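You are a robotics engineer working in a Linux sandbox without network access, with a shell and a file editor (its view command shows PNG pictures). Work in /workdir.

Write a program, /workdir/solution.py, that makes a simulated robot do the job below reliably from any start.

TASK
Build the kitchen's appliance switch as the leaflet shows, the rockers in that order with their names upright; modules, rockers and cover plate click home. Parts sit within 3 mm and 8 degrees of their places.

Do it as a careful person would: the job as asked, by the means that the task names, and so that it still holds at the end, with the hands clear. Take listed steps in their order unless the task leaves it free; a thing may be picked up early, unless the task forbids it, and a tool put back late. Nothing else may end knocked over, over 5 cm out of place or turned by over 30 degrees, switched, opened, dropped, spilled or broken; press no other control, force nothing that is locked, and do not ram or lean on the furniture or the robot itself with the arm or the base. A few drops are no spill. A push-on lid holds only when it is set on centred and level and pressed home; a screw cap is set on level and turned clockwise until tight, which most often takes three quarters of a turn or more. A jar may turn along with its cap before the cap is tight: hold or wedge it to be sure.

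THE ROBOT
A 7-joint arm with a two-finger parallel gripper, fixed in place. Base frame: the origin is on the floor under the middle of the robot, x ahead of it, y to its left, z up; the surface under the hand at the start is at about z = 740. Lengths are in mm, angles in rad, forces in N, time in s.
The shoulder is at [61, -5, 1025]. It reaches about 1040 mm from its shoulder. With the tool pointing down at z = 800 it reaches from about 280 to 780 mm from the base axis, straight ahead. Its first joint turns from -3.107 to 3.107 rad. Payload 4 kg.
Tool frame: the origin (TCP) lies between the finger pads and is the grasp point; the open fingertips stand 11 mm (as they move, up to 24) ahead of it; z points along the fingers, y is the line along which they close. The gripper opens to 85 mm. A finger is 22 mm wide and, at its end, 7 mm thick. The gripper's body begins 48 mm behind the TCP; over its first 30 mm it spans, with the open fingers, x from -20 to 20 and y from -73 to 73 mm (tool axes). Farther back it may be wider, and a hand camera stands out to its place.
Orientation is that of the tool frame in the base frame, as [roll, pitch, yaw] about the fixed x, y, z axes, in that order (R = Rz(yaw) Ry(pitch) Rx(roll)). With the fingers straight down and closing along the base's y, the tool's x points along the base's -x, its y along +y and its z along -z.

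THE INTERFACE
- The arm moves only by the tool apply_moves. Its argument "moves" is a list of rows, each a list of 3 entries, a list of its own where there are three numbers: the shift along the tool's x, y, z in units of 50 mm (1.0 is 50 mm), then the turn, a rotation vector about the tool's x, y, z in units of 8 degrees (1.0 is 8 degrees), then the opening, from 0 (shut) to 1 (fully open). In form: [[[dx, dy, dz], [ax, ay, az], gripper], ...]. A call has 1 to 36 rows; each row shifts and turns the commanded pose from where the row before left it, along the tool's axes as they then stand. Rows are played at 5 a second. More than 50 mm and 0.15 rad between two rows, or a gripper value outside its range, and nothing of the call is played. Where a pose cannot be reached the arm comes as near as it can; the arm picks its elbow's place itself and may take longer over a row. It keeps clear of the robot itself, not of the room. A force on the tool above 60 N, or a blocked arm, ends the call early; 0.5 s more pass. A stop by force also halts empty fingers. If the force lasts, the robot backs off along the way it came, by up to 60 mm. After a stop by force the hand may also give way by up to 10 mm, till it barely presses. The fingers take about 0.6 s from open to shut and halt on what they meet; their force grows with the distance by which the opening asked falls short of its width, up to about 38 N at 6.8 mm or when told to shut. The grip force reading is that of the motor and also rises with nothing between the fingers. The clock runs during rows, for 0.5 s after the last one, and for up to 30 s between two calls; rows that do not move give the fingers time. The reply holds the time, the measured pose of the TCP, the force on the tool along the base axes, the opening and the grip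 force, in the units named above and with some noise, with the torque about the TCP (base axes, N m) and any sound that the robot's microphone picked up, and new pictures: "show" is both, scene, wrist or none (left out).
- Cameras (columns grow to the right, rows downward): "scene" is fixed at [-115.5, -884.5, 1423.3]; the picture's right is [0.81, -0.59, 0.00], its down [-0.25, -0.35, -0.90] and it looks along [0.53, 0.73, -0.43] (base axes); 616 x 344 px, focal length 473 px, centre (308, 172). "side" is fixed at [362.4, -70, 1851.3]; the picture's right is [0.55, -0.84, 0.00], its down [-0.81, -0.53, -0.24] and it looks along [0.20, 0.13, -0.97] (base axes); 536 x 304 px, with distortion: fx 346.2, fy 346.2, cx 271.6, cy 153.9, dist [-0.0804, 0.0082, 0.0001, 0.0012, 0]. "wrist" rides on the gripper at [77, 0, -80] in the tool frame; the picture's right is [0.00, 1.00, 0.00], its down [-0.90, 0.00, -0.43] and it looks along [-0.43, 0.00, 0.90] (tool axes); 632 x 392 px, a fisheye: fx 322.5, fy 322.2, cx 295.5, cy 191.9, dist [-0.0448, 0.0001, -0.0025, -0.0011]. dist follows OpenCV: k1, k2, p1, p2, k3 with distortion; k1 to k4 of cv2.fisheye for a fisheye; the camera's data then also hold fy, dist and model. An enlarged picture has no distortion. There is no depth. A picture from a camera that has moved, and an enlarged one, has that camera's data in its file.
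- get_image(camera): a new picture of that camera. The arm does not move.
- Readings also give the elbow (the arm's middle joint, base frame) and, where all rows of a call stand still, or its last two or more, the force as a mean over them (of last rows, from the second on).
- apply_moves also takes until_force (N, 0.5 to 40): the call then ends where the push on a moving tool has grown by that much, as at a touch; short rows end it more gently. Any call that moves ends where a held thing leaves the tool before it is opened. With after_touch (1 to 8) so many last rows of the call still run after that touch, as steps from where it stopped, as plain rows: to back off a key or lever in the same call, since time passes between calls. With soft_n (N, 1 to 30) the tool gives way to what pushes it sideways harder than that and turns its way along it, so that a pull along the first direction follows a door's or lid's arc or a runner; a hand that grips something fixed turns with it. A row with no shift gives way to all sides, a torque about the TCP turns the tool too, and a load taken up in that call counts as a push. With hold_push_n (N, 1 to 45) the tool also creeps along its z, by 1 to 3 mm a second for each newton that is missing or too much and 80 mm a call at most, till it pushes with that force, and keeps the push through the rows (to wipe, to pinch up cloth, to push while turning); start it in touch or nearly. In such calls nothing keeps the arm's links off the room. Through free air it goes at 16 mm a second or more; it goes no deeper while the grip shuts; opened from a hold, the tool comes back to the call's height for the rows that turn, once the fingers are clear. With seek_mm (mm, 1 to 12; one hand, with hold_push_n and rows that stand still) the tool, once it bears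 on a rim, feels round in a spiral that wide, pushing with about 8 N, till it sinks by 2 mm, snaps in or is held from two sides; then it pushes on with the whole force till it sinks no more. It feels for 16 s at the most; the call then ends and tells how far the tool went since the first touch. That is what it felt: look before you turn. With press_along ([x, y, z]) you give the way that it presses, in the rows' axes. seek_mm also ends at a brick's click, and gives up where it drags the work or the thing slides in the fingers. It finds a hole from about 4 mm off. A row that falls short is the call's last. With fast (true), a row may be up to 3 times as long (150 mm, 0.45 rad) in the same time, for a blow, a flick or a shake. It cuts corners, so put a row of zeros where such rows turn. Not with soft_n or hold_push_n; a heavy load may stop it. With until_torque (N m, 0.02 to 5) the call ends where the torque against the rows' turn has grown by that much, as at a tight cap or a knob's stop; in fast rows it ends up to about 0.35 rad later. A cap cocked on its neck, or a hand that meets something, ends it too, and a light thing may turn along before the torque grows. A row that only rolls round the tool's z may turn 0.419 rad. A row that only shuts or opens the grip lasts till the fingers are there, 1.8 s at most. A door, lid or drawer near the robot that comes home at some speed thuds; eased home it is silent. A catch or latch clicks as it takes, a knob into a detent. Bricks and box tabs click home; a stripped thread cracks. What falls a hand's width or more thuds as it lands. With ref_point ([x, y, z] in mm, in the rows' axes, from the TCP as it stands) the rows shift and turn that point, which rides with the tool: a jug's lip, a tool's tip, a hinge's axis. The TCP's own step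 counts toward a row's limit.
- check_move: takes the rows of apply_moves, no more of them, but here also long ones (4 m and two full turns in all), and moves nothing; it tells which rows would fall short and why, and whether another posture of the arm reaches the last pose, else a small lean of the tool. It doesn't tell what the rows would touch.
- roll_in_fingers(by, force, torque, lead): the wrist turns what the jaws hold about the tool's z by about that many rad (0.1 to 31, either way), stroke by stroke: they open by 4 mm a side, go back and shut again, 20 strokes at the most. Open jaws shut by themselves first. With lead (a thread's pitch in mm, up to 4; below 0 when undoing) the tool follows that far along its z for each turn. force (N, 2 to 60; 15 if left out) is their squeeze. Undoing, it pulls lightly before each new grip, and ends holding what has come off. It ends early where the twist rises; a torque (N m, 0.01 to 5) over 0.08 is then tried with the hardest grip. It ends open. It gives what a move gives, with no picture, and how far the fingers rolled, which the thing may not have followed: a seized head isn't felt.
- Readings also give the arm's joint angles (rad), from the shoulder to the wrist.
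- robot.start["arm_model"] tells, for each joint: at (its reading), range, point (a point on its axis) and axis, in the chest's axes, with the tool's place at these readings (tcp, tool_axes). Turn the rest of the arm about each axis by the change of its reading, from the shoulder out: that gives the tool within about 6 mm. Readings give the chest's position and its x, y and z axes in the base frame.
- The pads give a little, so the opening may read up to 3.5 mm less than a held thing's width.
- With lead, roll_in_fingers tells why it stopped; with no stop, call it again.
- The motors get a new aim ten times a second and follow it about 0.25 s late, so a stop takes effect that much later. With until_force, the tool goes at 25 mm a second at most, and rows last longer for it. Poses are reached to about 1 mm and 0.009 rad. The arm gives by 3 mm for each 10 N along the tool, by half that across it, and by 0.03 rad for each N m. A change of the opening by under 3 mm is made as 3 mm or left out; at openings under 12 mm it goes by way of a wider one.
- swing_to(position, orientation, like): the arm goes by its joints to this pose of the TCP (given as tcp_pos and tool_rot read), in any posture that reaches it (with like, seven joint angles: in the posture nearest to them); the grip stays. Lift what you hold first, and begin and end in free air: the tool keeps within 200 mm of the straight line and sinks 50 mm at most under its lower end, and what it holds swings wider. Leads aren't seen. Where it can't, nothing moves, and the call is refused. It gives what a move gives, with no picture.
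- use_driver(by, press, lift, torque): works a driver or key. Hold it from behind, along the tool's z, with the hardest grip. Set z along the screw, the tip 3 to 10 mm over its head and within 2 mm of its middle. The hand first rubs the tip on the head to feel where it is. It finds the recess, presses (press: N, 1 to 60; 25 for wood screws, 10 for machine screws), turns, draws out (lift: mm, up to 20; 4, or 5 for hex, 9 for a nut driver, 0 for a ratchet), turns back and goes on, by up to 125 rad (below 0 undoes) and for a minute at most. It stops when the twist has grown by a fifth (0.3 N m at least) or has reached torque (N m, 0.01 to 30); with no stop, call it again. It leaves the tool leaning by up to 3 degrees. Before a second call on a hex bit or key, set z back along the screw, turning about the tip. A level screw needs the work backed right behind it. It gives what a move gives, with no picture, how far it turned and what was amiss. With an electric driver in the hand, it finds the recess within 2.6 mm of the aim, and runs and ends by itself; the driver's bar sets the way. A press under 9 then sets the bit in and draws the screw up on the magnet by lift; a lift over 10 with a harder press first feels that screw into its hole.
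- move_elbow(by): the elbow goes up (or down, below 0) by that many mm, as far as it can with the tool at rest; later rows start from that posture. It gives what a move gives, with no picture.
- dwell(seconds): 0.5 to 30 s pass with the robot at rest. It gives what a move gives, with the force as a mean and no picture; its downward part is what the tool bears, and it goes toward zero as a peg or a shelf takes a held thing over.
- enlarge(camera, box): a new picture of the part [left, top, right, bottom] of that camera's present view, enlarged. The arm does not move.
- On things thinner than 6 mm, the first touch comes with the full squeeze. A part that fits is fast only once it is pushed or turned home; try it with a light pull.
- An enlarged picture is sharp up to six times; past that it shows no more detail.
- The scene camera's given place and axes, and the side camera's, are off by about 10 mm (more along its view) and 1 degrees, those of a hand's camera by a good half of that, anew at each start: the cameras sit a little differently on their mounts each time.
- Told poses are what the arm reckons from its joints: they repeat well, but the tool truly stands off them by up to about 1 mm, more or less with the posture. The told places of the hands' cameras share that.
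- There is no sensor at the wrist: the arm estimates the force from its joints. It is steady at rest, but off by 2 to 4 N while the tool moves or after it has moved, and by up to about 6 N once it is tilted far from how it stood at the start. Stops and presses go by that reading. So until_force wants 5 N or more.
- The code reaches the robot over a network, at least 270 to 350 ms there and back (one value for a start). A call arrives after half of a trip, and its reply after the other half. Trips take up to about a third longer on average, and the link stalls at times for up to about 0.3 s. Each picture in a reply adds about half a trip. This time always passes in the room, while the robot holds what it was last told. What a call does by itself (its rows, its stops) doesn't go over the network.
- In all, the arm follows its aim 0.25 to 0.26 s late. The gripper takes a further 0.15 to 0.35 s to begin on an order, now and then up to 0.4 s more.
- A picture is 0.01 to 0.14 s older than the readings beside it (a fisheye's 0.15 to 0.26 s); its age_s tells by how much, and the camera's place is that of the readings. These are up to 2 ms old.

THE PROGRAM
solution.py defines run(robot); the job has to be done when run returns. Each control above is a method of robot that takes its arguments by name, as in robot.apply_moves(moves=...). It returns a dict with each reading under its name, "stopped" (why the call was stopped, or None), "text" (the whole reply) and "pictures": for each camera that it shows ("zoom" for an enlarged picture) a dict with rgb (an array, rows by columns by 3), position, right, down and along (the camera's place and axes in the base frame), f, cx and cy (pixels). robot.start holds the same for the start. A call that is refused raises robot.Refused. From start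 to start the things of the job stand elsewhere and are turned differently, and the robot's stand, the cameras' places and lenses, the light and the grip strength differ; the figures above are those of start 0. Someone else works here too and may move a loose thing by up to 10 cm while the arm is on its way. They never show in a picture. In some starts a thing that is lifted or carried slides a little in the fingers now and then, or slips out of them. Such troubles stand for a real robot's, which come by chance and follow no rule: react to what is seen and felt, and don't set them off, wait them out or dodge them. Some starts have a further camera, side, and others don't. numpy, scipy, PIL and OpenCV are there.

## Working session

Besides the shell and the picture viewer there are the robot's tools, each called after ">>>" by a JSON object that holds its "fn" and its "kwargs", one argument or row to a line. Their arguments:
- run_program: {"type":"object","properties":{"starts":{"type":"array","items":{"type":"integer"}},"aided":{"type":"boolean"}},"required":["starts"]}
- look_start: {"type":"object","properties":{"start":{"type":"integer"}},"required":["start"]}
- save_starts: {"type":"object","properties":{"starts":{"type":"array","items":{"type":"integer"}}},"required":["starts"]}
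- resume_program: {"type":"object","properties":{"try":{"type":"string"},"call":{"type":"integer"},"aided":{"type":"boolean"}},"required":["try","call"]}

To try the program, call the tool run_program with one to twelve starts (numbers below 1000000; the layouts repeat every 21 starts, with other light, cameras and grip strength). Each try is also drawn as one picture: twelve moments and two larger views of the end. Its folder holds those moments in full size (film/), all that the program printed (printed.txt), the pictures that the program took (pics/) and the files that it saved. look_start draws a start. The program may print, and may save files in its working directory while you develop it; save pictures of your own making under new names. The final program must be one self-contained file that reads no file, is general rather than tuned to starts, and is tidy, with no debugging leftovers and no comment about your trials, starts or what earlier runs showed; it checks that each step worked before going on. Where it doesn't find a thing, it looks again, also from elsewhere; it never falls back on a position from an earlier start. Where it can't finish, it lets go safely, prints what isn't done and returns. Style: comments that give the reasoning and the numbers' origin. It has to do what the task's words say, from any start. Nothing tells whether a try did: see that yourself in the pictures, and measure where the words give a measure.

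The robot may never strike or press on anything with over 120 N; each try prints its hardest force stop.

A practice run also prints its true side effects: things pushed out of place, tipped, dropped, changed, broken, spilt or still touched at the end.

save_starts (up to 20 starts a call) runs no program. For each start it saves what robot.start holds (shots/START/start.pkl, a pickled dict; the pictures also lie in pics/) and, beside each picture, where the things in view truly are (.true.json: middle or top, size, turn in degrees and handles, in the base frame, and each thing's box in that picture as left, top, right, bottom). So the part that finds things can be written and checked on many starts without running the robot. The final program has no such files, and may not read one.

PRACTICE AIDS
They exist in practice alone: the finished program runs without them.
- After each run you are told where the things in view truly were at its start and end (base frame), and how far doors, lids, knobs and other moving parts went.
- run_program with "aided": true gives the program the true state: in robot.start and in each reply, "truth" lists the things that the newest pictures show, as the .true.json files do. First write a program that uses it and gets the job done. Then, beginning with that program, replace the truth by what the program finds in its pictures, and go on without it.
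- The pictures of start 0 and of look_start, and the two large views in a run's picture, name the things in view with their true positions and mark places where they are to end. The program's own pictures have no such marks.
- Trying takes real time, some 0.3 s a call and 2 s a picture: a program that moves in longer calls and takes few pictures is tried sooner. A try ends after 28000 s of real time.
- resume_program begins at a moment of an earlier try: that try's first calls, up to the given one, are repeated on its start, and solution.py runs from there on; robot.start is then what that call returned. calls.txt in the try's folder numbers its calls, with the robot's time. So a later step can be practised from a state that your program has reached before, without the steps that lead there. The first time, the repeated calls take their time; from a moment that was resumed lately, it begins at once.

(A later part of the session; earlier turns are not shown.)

View /workdir/dev/ov_scene_0.png

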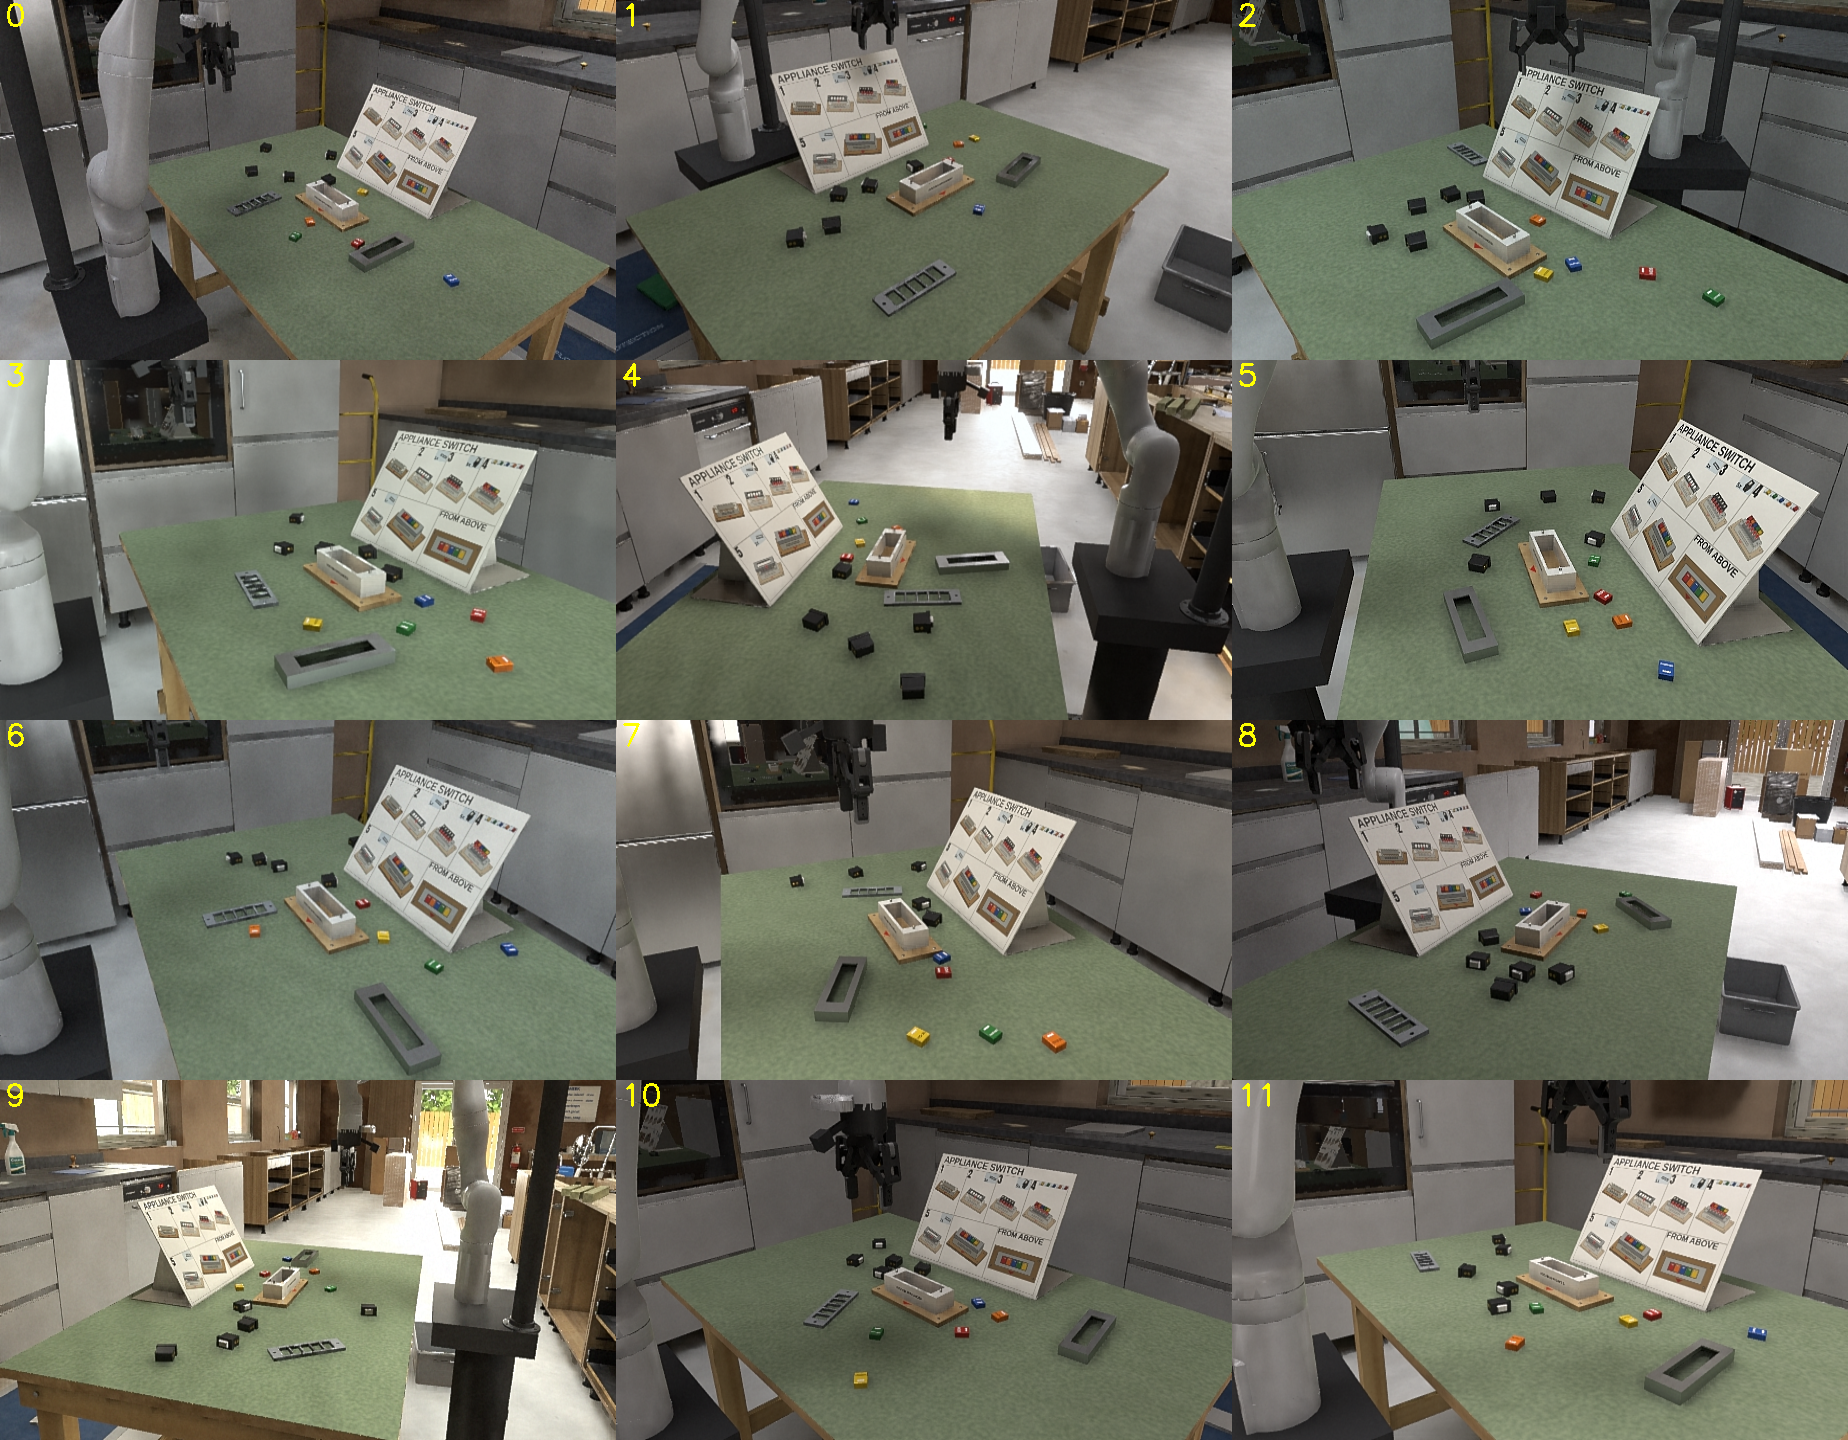

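View /workdir/dev/ov_wrist_0.png

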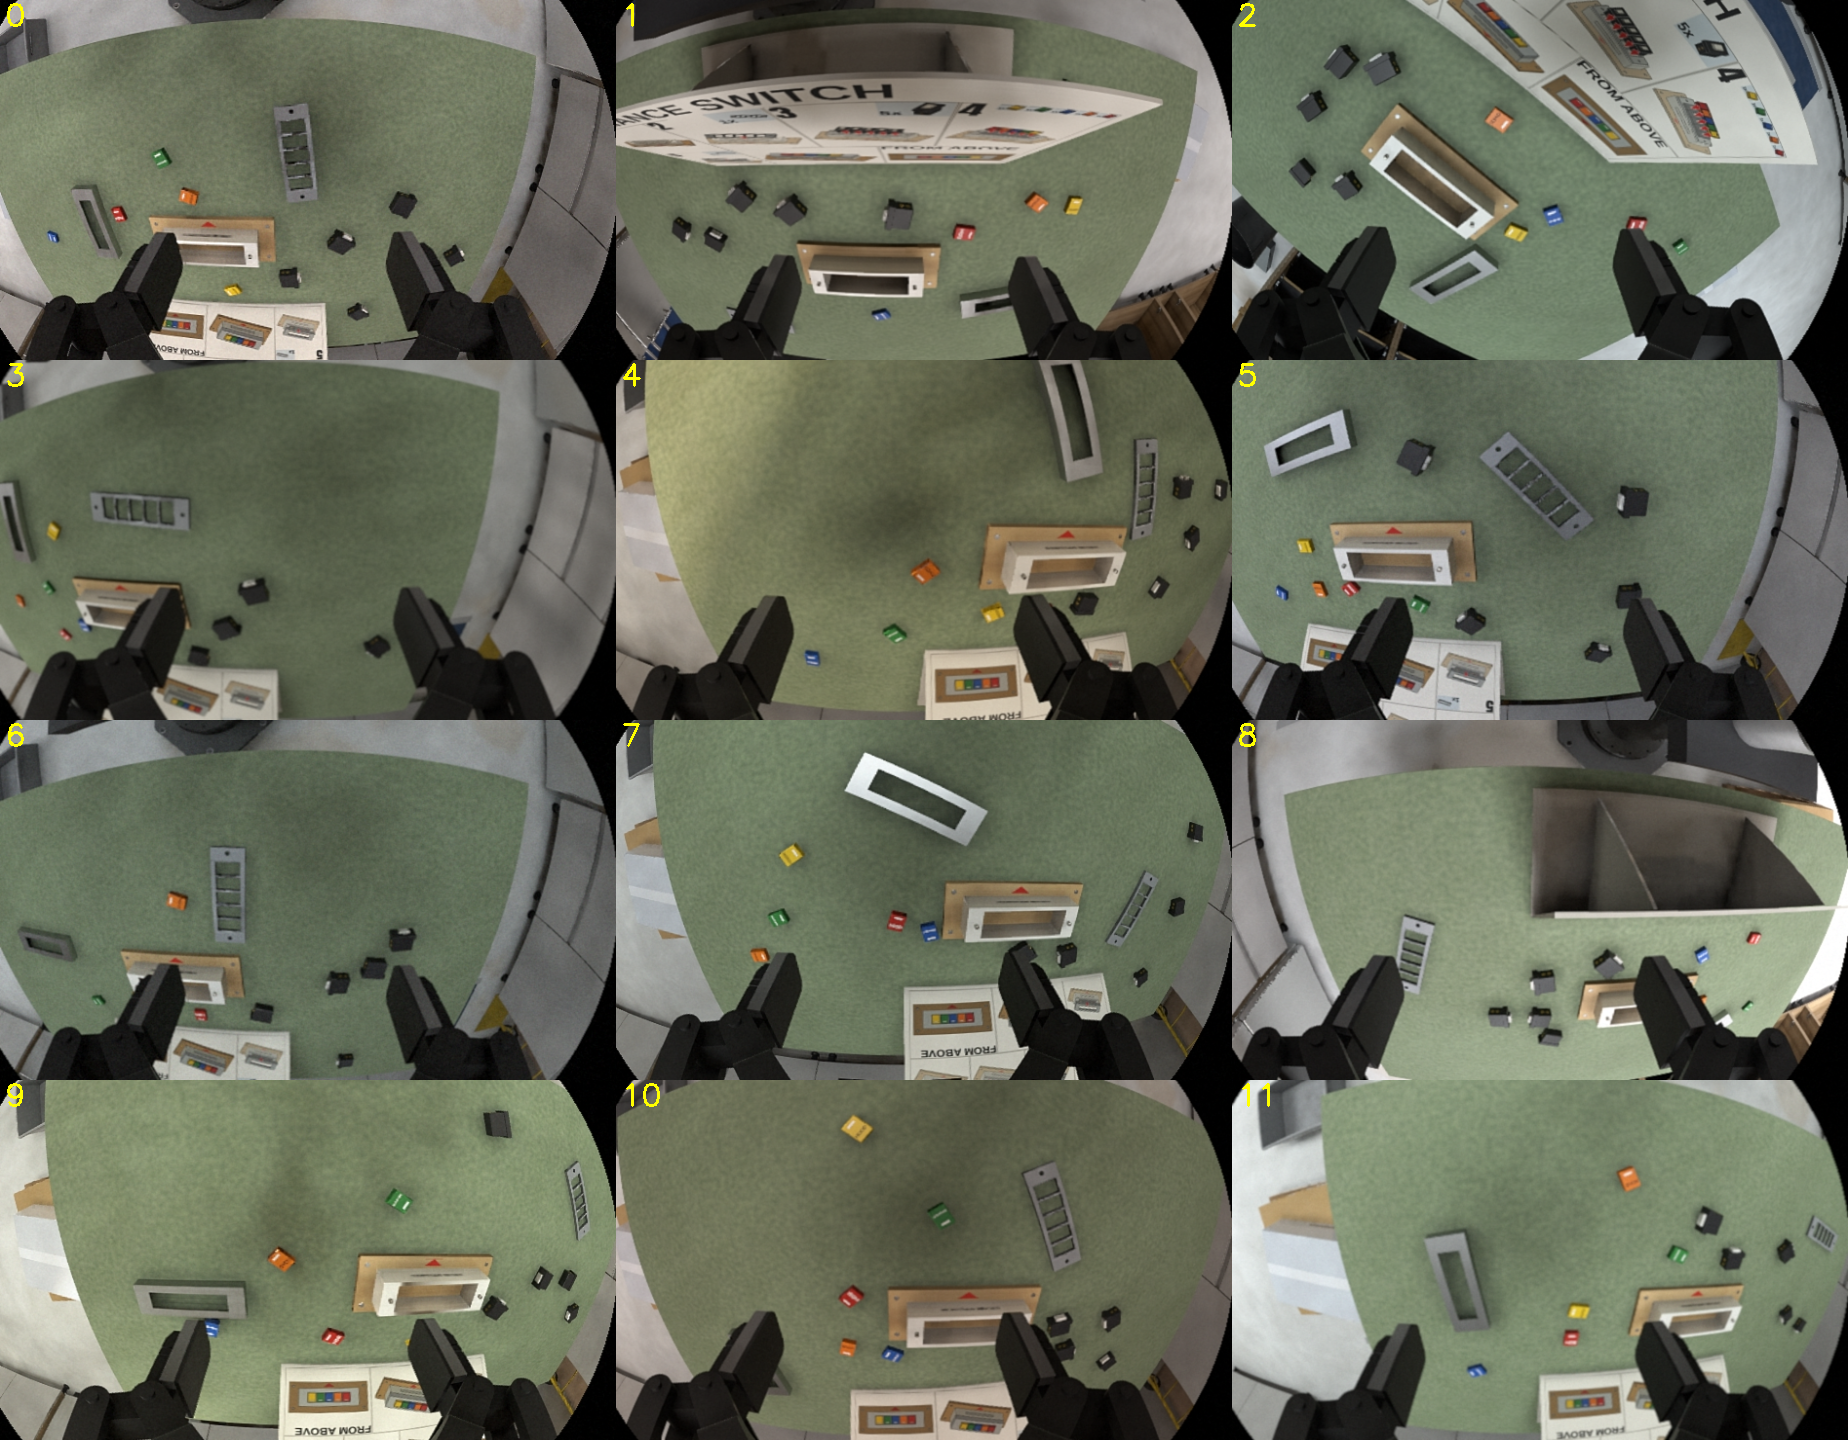

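View /workdir/dev/ov_side_0.png

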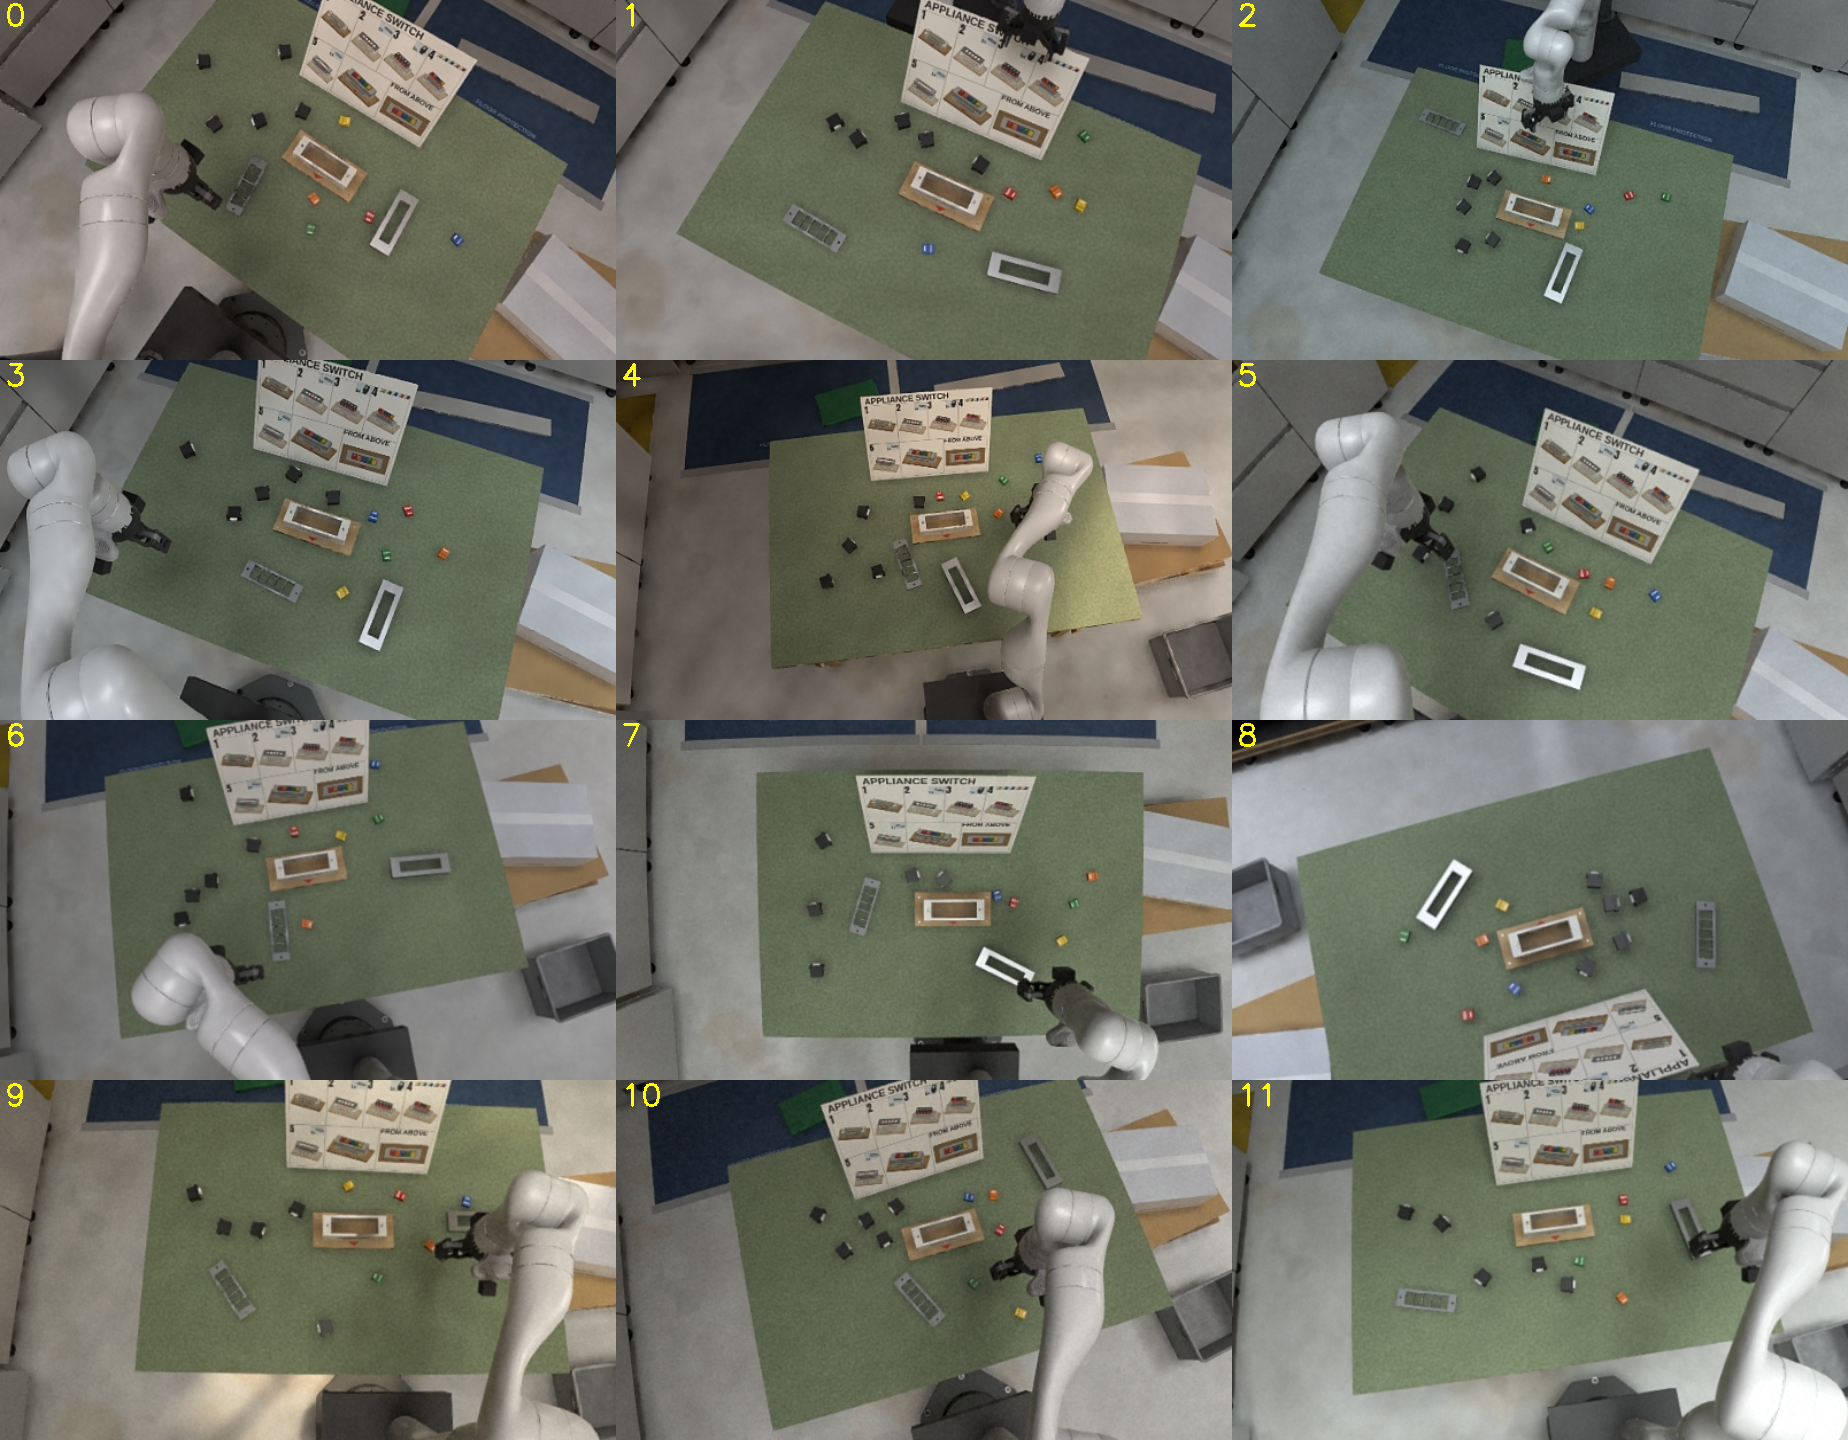

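View /workdir/dev/ov_scene_12.png

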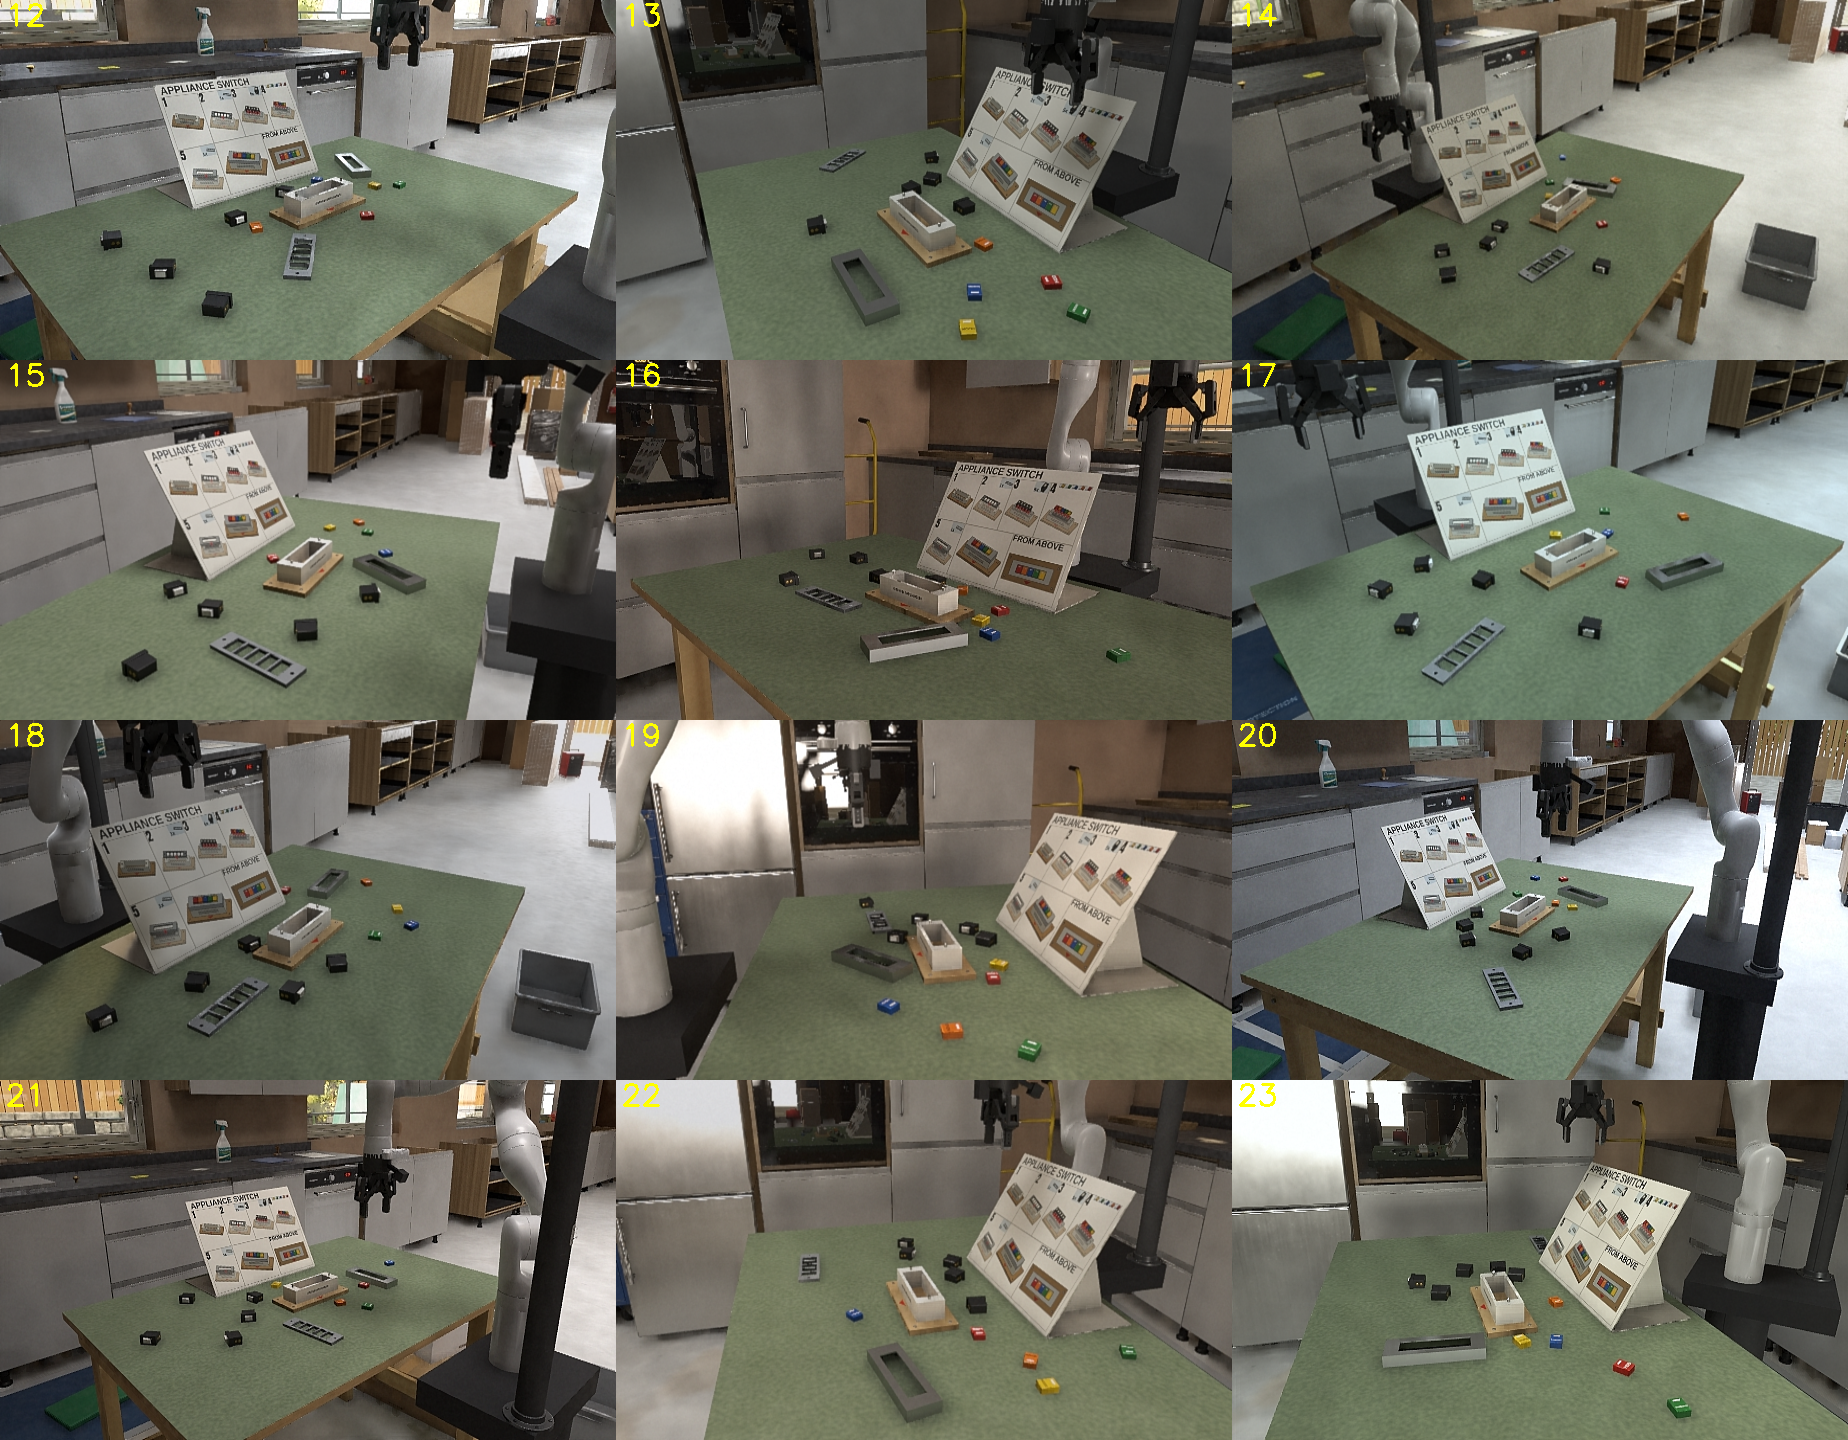

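```bash
cd /workdir; cat > solution.py <<'E'
import numpy as np
from scipy.spatial.transform import Rotation as Rot
def run(robot):
    print(robot.start.get('truth'))
    r=robot.enlarge(camera='scene', box=[335,70,480,215])
    print(r['text'])
    r=robot.enlarge(camera='side', box=[255,0,420,130])
    def R_down(yaw): return Rot.from_euler('xyz',[np.pi,0,yaw]).as_matrix()
    def go(p,R,g=1.0,show='wrist'):
        r=robot.apply_moves(moves=[[[0,0,0],[0,0,0],g]],show='none')
        p0=np.array(r['tcp_pos']);R0=Rot.from_euler('xyz',r['tool_rot']).as_matrix()
        rv=Rot.from_matrix(R0.T@R).as_rotvec()
        n=int(max(np.ceil(np.linalg.norm(np.array(p)-p0)/40),np.ceil(np.linalg.norm(rv)/0.14),1))
        rows=[];Rc=R0
        for i in range(n):
            rows.append([list(Rc.T@(np.array(p)-p0)/n/50),list(rv/n/np.radians(8)),g]);Rc=Rc@Rot.from_rotvec(rv/n).as_matrix()
        rows+= [[[0,0,0],[0,0,0],g]]*2
        r=robot.apply_moves(moves=rows,show=show)
        print(r['text']); return r
    def look(target,dist,az,el):
        # camera looks at target from direction az, el
        d=-np.array([np.cos(el)*np.cos(az),np.cos(el)*np.sin(az),np.sin(el)])
        right=np.array([np.sin(az),-np.cos(az),0]); down=np.cross(d,right)
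        C=np.array([right,down,d]).T
        Ct=np.array([[0,1,0],[-0.9029,0,-0.4298],[-0.4298,0,0.9029]]).T
        R=C@Ct.T
        p=np.array(target)-d*dist-R@np.array([77,0,-80])
        return go(p,R)
    look([930,60,870],330,np.pi,np.radians(35))
    r=robot.enlarge(camera='wrist', box=[80,20,300,200])
    r=robot.enlarge(camera='wrist', box=[80,160,300,330])
    r=robot.enlarge(camera='wrist', box=[280,20,520,200])
    r=robot.enlarge(camera='wrist', box=[280,160,520,330])
    look([650,100,770],200,np.pi,np.radians(75))
    r=robot.enlarge(camera='wrist', box=[130,100,460,290])
    look([480,233,745],200,np.pi,np.radians(75))
    r=robot.enlarge(camera='wrist', box=[130,50,460,340])
    look([573,418,752],170,np.pi,np.radians(75))
    r=robot.enlarge(camera='wrist', box=[235,130,355,250])
    look([573,418,752],170,np.pi*1.3,np.radians(50))
    r=robot.enlarge(camera='wrist', box=[235,130,355,250])
    look([653,314,752],170,np.pi*1.3,np.radians(50))
    r=robot.enlarge(camera='wrist', box=[235,130,355,250])
    look([555,52,746],170,np.pi,np.radians(75))
    r=robot.enlarge(camera='wrist', box=[235,130,355,250])
    look([623,-169,750],200,np.pi,np.radians(75))
    r=robot.enlarge(camera='wrist', box=[130,50,460,340])
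E
python3 - <<'E'
import json,glob,numpy as np
for i in range(21):
    th={}
    for f in glob.glob(f'/workdir/shots/{i}/pics/*.true.json'):
        for t in json.load(open(f))['things']:
            th[(t['name'],tuple(t['centre']))]=t
    print(i,len(th),[(t['name'].split()[0][:3],int(np.hypot(t['centre'][0]-61,t['centre'][1])),int(t['tilt'])) for t in th.values()],[(t['centre'],t['yaw']) for t in th.values() if 'leaf' in t['name']])
E
```

```text
0 12 [('gri', 479, 0), ('swi', 660, 86), ('swi', 899, 86), ('swi', 670, 86), ('swi', 722, 86), ('swi', 866, 86), ('red', 546, 0), ('ora', 496, 0), ('blu', 707, 0), ('gre', 419, 0), ('yel', 741, 0), ('ste', 586, 0)] []
1 13 [('gri', 758, 0), ('swi', 406, 86), ('swi', 491, 86), ('swi', 530, 86), ('swi', 497, 86), ('swi', 448, 86), ('red', 623, 0), ('ora', 666, 0), ('blu', 738, 0), ('gre', 592, 0), ('yel', 728, 0), ('ste', 824, 0), ('app', 352, 0)] [([308.0, 251.0, 873.0], 91.0)]
2 13 [('gri', 584, 0), ('swi', 780, 86), ('swi', 732, 86), ('swi', 646, 86), ('swi', 841, 86), ('swi', 597, 86), ('red', 589, 0), ('ora', 531, 0), ('blu', 617, 0), ('gre', 635, 0), ('yel', 673, 0), ('ste', 825, 0), ('app', 384, 0)] [([309.0, -294.0, 873.0], 48.0)]
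3 12 [('gri', 415, 0), ('swi', 840, 86), ('swi', 667, 86), ('swi', 732, 86), ('swi', 607, 86), ('swi', 687, 86), ('red', 748, 0), ('ora', 712, 0), ('blu', 680, 0), ('gre', 602, 0), ('yel', 447, 0), ('ste', 465, 0)] []
4 12 [('gri', 524, 0), ('swi', 702, 86), ('swi', 557, 86), ('swi', 660, 86), ('swi', 756, 86), ('swi', 690, 86), ('red', 702, 0), ('ora', 618, 0), ('blu', 854, 0), ('gre', 745, 0), ('yel', 690, 0), ('ste', 383, 0)] []
5 12 [('gri', 499, 0), ('swi', 579, 86), ('swi', 397, 86), ('swi', 838, 86), ('swi', 685, 86), ('swi', 731, 86), ('red', 623, 0), ('ora', 647, 0), ('blu', 711, 0), ('gre', 645, 0), ('yel', 554, 0), ('ste', 367, 0)] []
6 12 [('gri', 463, 0), ('swi', 707, 86), ('swi', 972, 86), ('swi', 721, 86), ('swi', 682, 86), ('swi', 699, 86), ('red', 712, 0), ('ora', 441, 0), ('blu', 904, 0), ('gre', 725, 0), ('yel', 673, 0), ('ste', 599, 0)] []
7 12 [('gri', 648, 0), ('swi', 614, 86), ('swi', 668, 86), ('swi', 876, 86), ('swi', 735, 86), ('swi', 637, 86), ('red', 566, 0), ('ora', 724, 0), ('blu', 580, 0), ('gre', 625, 0), ('yel', 510, 0), ('ste', 371, 0)] []
8 13 [('gri', 690, 0), ('swi', 489, 86), ('swi', 711, 86), ('swi', 660, 86), ('swi', 696, 86), ('swi', 575, 86), ('red', 424, 0), ('ora', 577, 0), ('blu', 441, 0), ('gre', 677, 0), ('yel', 649, 0), ('ste', 720, 0), ('app', 286, 0)] [([316.0, -130.0, 873.0], 90.0)]
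9 12 [('gri', 598, 0), ('swi', 876, 86), ('swi', 671, 86), ('swi', 664, 86), ('swi', 343, 86), ('swi', 741, 86), ('red', 645, 0), ('ora', 505, 0), ('blu', 662, 0), ('gre', 410, 0), ('yel', 685, 0), ('ste', 613, 0)] []
10 12 [('gri', 437, 0), ('swi', 637, 86), ('swi', 717, 86), ('swi', 677, 86), ('swi', 817, 86), ('swi', 714, 86), ('red', 586, 0), ('ora', 693, 0), ('blu', 690, 0), ('gre', 431, 0), ('yel', 351, 0), ('ste', 819, 0)] []
11 12 [('gri', 664, 0), ('swi', 579, 86), ('swi', 426, 86), ('swi', 513, 86), ('swi', 783, 86), ('swi', 888, 86), ('red', 646, 0), ('ora', 355, 0), ('blu', 772, 0), ('gre', 478, 0), ('yel', 583, 0), ('ste', 587, 0)] []
12 12 [('gri', 552, 0), ('swi', 790, 86), ('swi', 937, 86), ('swi', 679, 86), ('swi', 720, 86), ('swi', 736, 86), ('red', 486, 0), ('ora', 678, 0), ('blu', 725, 0), ('gre', 566, 0), ('yel', 594, 0), ('ste', 758, 0)] []
13 13 [('gri', 685, 0), ('swi', 465, 86), ('swi', 519, 86), ('swi', 424, 86), ('swi', 773, 86), ('swi', 451, 86), ('red', 613, 0), ('ora', 557, 0), ('blu', 694, 0), ('gre', 676, 0), ('yel', 778, 0), ('ste', 795, 0), ('app', 319, 0)] [([359.0, 116.0, 873.0], 89.0)]
14 13 [('gri', 672, 0), ('swi', 785, 86), ('swi', 513, 86), ('swi', 456, 86), ('swi', 495, 86), ('swi', 604, 86), ('red', 678, 0), ('ora', 670, 0), ('blu', 517, 0), ('gre', 442, 0), ('yel', 464, 0), ('ste', 582, 0), ('app', 251, 0)] [([308.0, 48.0, 873.0], 88.0)]
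15 12 [('gri', 700, 0), ('swi', 839, 86), ('swi', 875, 86), ('swi', 599, 86), ('swi', 757, 86), ('swi', 438, 86), ('red', 660, 0), ('ora', 582, 0), ('blu', 401, 0), ('gre', 509, 0), ('yel', 616, 0), ('ste', 382, 0)] []
16 13 [('gri', 683, 0), ('swi', 699, 86), ('swi', 573, 86), ('swi', 428, 86), ('swi', 745, 86), ('swi', 535, 86), ('red', 455, 0), ('ora', 405, 0), ('blu', 572, 0), ('gre', 582, 0), ('yel', 524, 0), ('ste', 679, 0), ('app', 261, 0)] [([322.0, -18.0, 873.0], 89.0)]
17 12 [('gri', 683, 0), ('swi', 743, 86), ('swi', 597, 86), ('swi', 380, 86), ('swi', 477, 86), ('swi', 489, 86), ('red', 681, 0), ('ora', 749, 0), ('blu', 556, 0), ('gre', 527, 0), ('yel', 437, 0), ('ste', 779, 0)] []
18 13 [('gri', 562, 0), ('swi', 636, 86), ('swi', 670, 86), ('swi', 468, 86), ('swi', 465, 86), ('swi', 466, 86), ('red', 523, 0), ('ora', 764, 0), ('blu', 815, 0), ('gre', 729, 0), ('yel', 795, 0), ('ste', 654, 0), ('app', 310, 0)] [([347.0, 120.0, 873.0], 85.0)]
19 12 [('gri', 557, 0), ('swi', 658, 86), ('swi', 510, 86), ('swi', 630, 86), ('swi', 677, 86), ('swi', 682, 86), ('red', 618, 0), ('ora', 539, 0), ('blu', 429, 0), ('gre', 651, 0), ('yel', 648, 0), ('ste', 403, 0)] []
20 12 [('gri', 671, 0), ('swi', 725, 86), ('swi', 457, 86), ('swi', 713, 86), ('swi', 576, 86), ('swi', 708, 86), ('red', 643, 0), ('ora', 512, 0), ('blu', 723, 0), ('gre', 664, 0), ('yel', 448, 0), ('ste', 465, 0)] []
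```

>>> {"fn": "run_program", "kwargs": {
  "starts": [0],
  "aided": true
}}

```text
start 0: the program ran to its end; ended at 37 s after 29 calls; force stops 0; side effects: none; picture: runs/003_start0/film.png
truly, at the start (base frame, mm): grid frame middle [480.0, 233.0, 744.0], turned -173.0 degrees; switch module middle [573.0, 418.0, 752.0], turned -108.0 degrees; switch module middle [878.0, 377.0, 752.0], turned -47.0 degrees; switch module middle [653.0, 314.0, 752.0], turned -33.0 degrees; switch module middle [748.0, 223.0, 752.0], turned -82.0 degrees; switch module middle [714.0, 570.0, 752.0], turned -51.0 degrees; red hob rocker middle [598.0, -104.0, 746.0], turned 101.0 degrees; orange oven rocker middle [555.0, 52.0, 746.0], turned 160.0 degrees; blue fridge rocker middle [681.0, -341.0, 746.0], turned -13.0 degrees; green washer rocker middle [480.0, 13.0, 746.0], turned 112.0 degrees; yellow hood rocker middle [795.0, 103.0, 746.0], turned -156.0 degrees; steel cover plate middle [623.0, -169.0, 750.0], turned 2.0 degrees
truly, at the end (base frame, mm): grid frame middle [480.0, 233.0, 744.0], turned -173.0 degrees; switch module middle [573.0, 418.0, 752.0], turned -108.0 degrees; switch module middle [878.0, 377.0, 752.0], turned -47.0 degrees; switch module middle [653.0, 314.0, 752.0], turned -33.0 degrees; switch module middle [748.0, 223.0, 752.0], turned -82.0 degrees; switch module middle [714.0, 570.0, 752.0], turned -51.0 degrees; red hob rocker middle [598.0, -104.0, 746.0], turned 101.0 degrees; orange oven rocker middle [555.0, 52.0, 746.0], turned 160.0 degrees; blue fridge rocker middle [681.0, -341.0, 746.0], turned -13.0 degrees; green washer rocker middle [480.0, 13.0, 746.0], turned 112.0 degrees; yellow hood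 rocker middle [795.0, 103.0, 746.0], turned -156.0 degrees; steel cover plate middle [623.0, -169.0, 750.0], turned 2.0 degrees; appliance switch leaflet middle [942.0, 89.0, 873.0], turned -89.0 degrees
197, 0.798, -0.447, 1.442, 0.248, 1.133, 2.466]
elbow: [354.0, 53.0, 1320.9]
joints allow a turn about the tool's z of: [6.283, -1.222]
chest position: [0.1, 0.1, 1024.8]
chest axes: [[1.0, 0.0, 0.0], [0.0, 1.0, 0.0], [0.0, 0.0, 1.0]]
time_s: 19.3
tcp_pos: [590.2, 417.9, 823.9]
tool_rot: [3.14, -0.183, 3.14]
ft_force: [0.3, 1.7, -0.8]
mean force: [1.03, -0.01, -1.05]
moment: [-0.49, 0.31, -0.06]
finger_gap: 85.1
finger_force: 0.0
joint angles: [0.571, 1.323, -0.4, 0.284, 0.269, 1.696, 2.454]
elbow: [406.0, 214.9, 1129.8]
joints allow a turn about the tool's z of: [5.585, -0.524]
chest position: [0.1, 0.1, 1024.8]
chest axes: [[1.0, 0.0, 0.0], [0.0, 1.0, 0.0], [0.0, 0.0, 1.0]]
time_s: 23.9
tcp_pos: [564.6, 406.4, 824.1]
tool_rot: [3.139, 0.255, -2.198]
ft_force: [0.7, -0.2, -1.7]
mean force: [1.53, 0.61, -1.89]
moment: [-0.1, 0.11, -0.04]
finger_gap: 85.1
finger_force: 0.1
joint angles: [0.312, 0.956, -0.66, 1.316, 0.642, 0.819, 3.009]
elbow: [387.2, 99.1, 1271.1]
joints allow a turn about the tool's z of: [6.283, -0.175]
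chest position: [0.1, 0.1, 1024.8]
chest axes: [[1.0, 0.0, 0.0], [0.0, 1.0, 0.0], [0.0, 0.0, 1.0]]
time_s: 27.6
tcp_pos: [644.1, 301.4, 823.6]
tool_rot: [3.14, 0.255, -2.199]
ft_force: [1.4, 1.9, 0.2]
mean force: [1.81, 0.53, 0.09]
moment: [-0.38, 0.35, -0.1]
finger_gap: 85.1
finger_force: 0.0
joint angles: [-0.038, 1.155, -1.098, 1.234, 1.023, 1.052, 3.06]
elbow: [441.9, -23.0, 1200.1]
joints allow a turn about the tool's z of: [6.283, 0.0]
chest position: [0.1, 0.1, 1024.8]
chest axes: [[1.0, -0.0001, 0.0], [0.0001, 1.0, 0.0], [0.0, 0.0, 1.0]]
time_s: 32.2
tcp_pos: [572.3, 52.5, 818.1]
tool_rot: [-3.14, -0.187, -3.138]
ft_force: [-1.3, -1.5, -1.1]
mean force: [-0.34, -0.55, -1.4]
moment: [0.11, 0.07, -0.12]
finger_gap: 85.1
finger_force: 0.0
joint angles: [-0.333, 1.047, -0.915, 1.316, 0.726, 1.326, 2.534]
elbow: [399.0, -126.1, 1239.0]
joints allow a turn about the tool's z of: [6.283, -0.698]
chest position: [0.1, 0.1, 1024.8]
chest axes: [[1.0, 0.0, 0.0], [0.0, 1.0, 0.0], [0.0, 0.0, 1.0]]
time_s: 36.3
tcp_pos: [631.2, -169.5, 851.1]
tool_rot: [-3.138, -0.178, 3.14]
ft_force: [0.2, -0.6, -0.3]
mean force: [0.87, -0.53, -0.85]
moment: [-0.05, 0.25, -0.25]
finger_gap: 85.1
finger_force: 0.0
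joint angles: [-0.555, 1.134, -0.888, 0.892, 0.78, 1.569, 3.035]
elbow: [378.1, -206.0, 1207.2]
joints allow a turn about the tool's z of: [6.283, 0.0]
chest position: [0.1, 0.1, 1024.8]
chest axes: [[1.0, 0.0, 0.0], [0.0, 1.0, 0.0], [0.0, 0.0, 1.0]]
```

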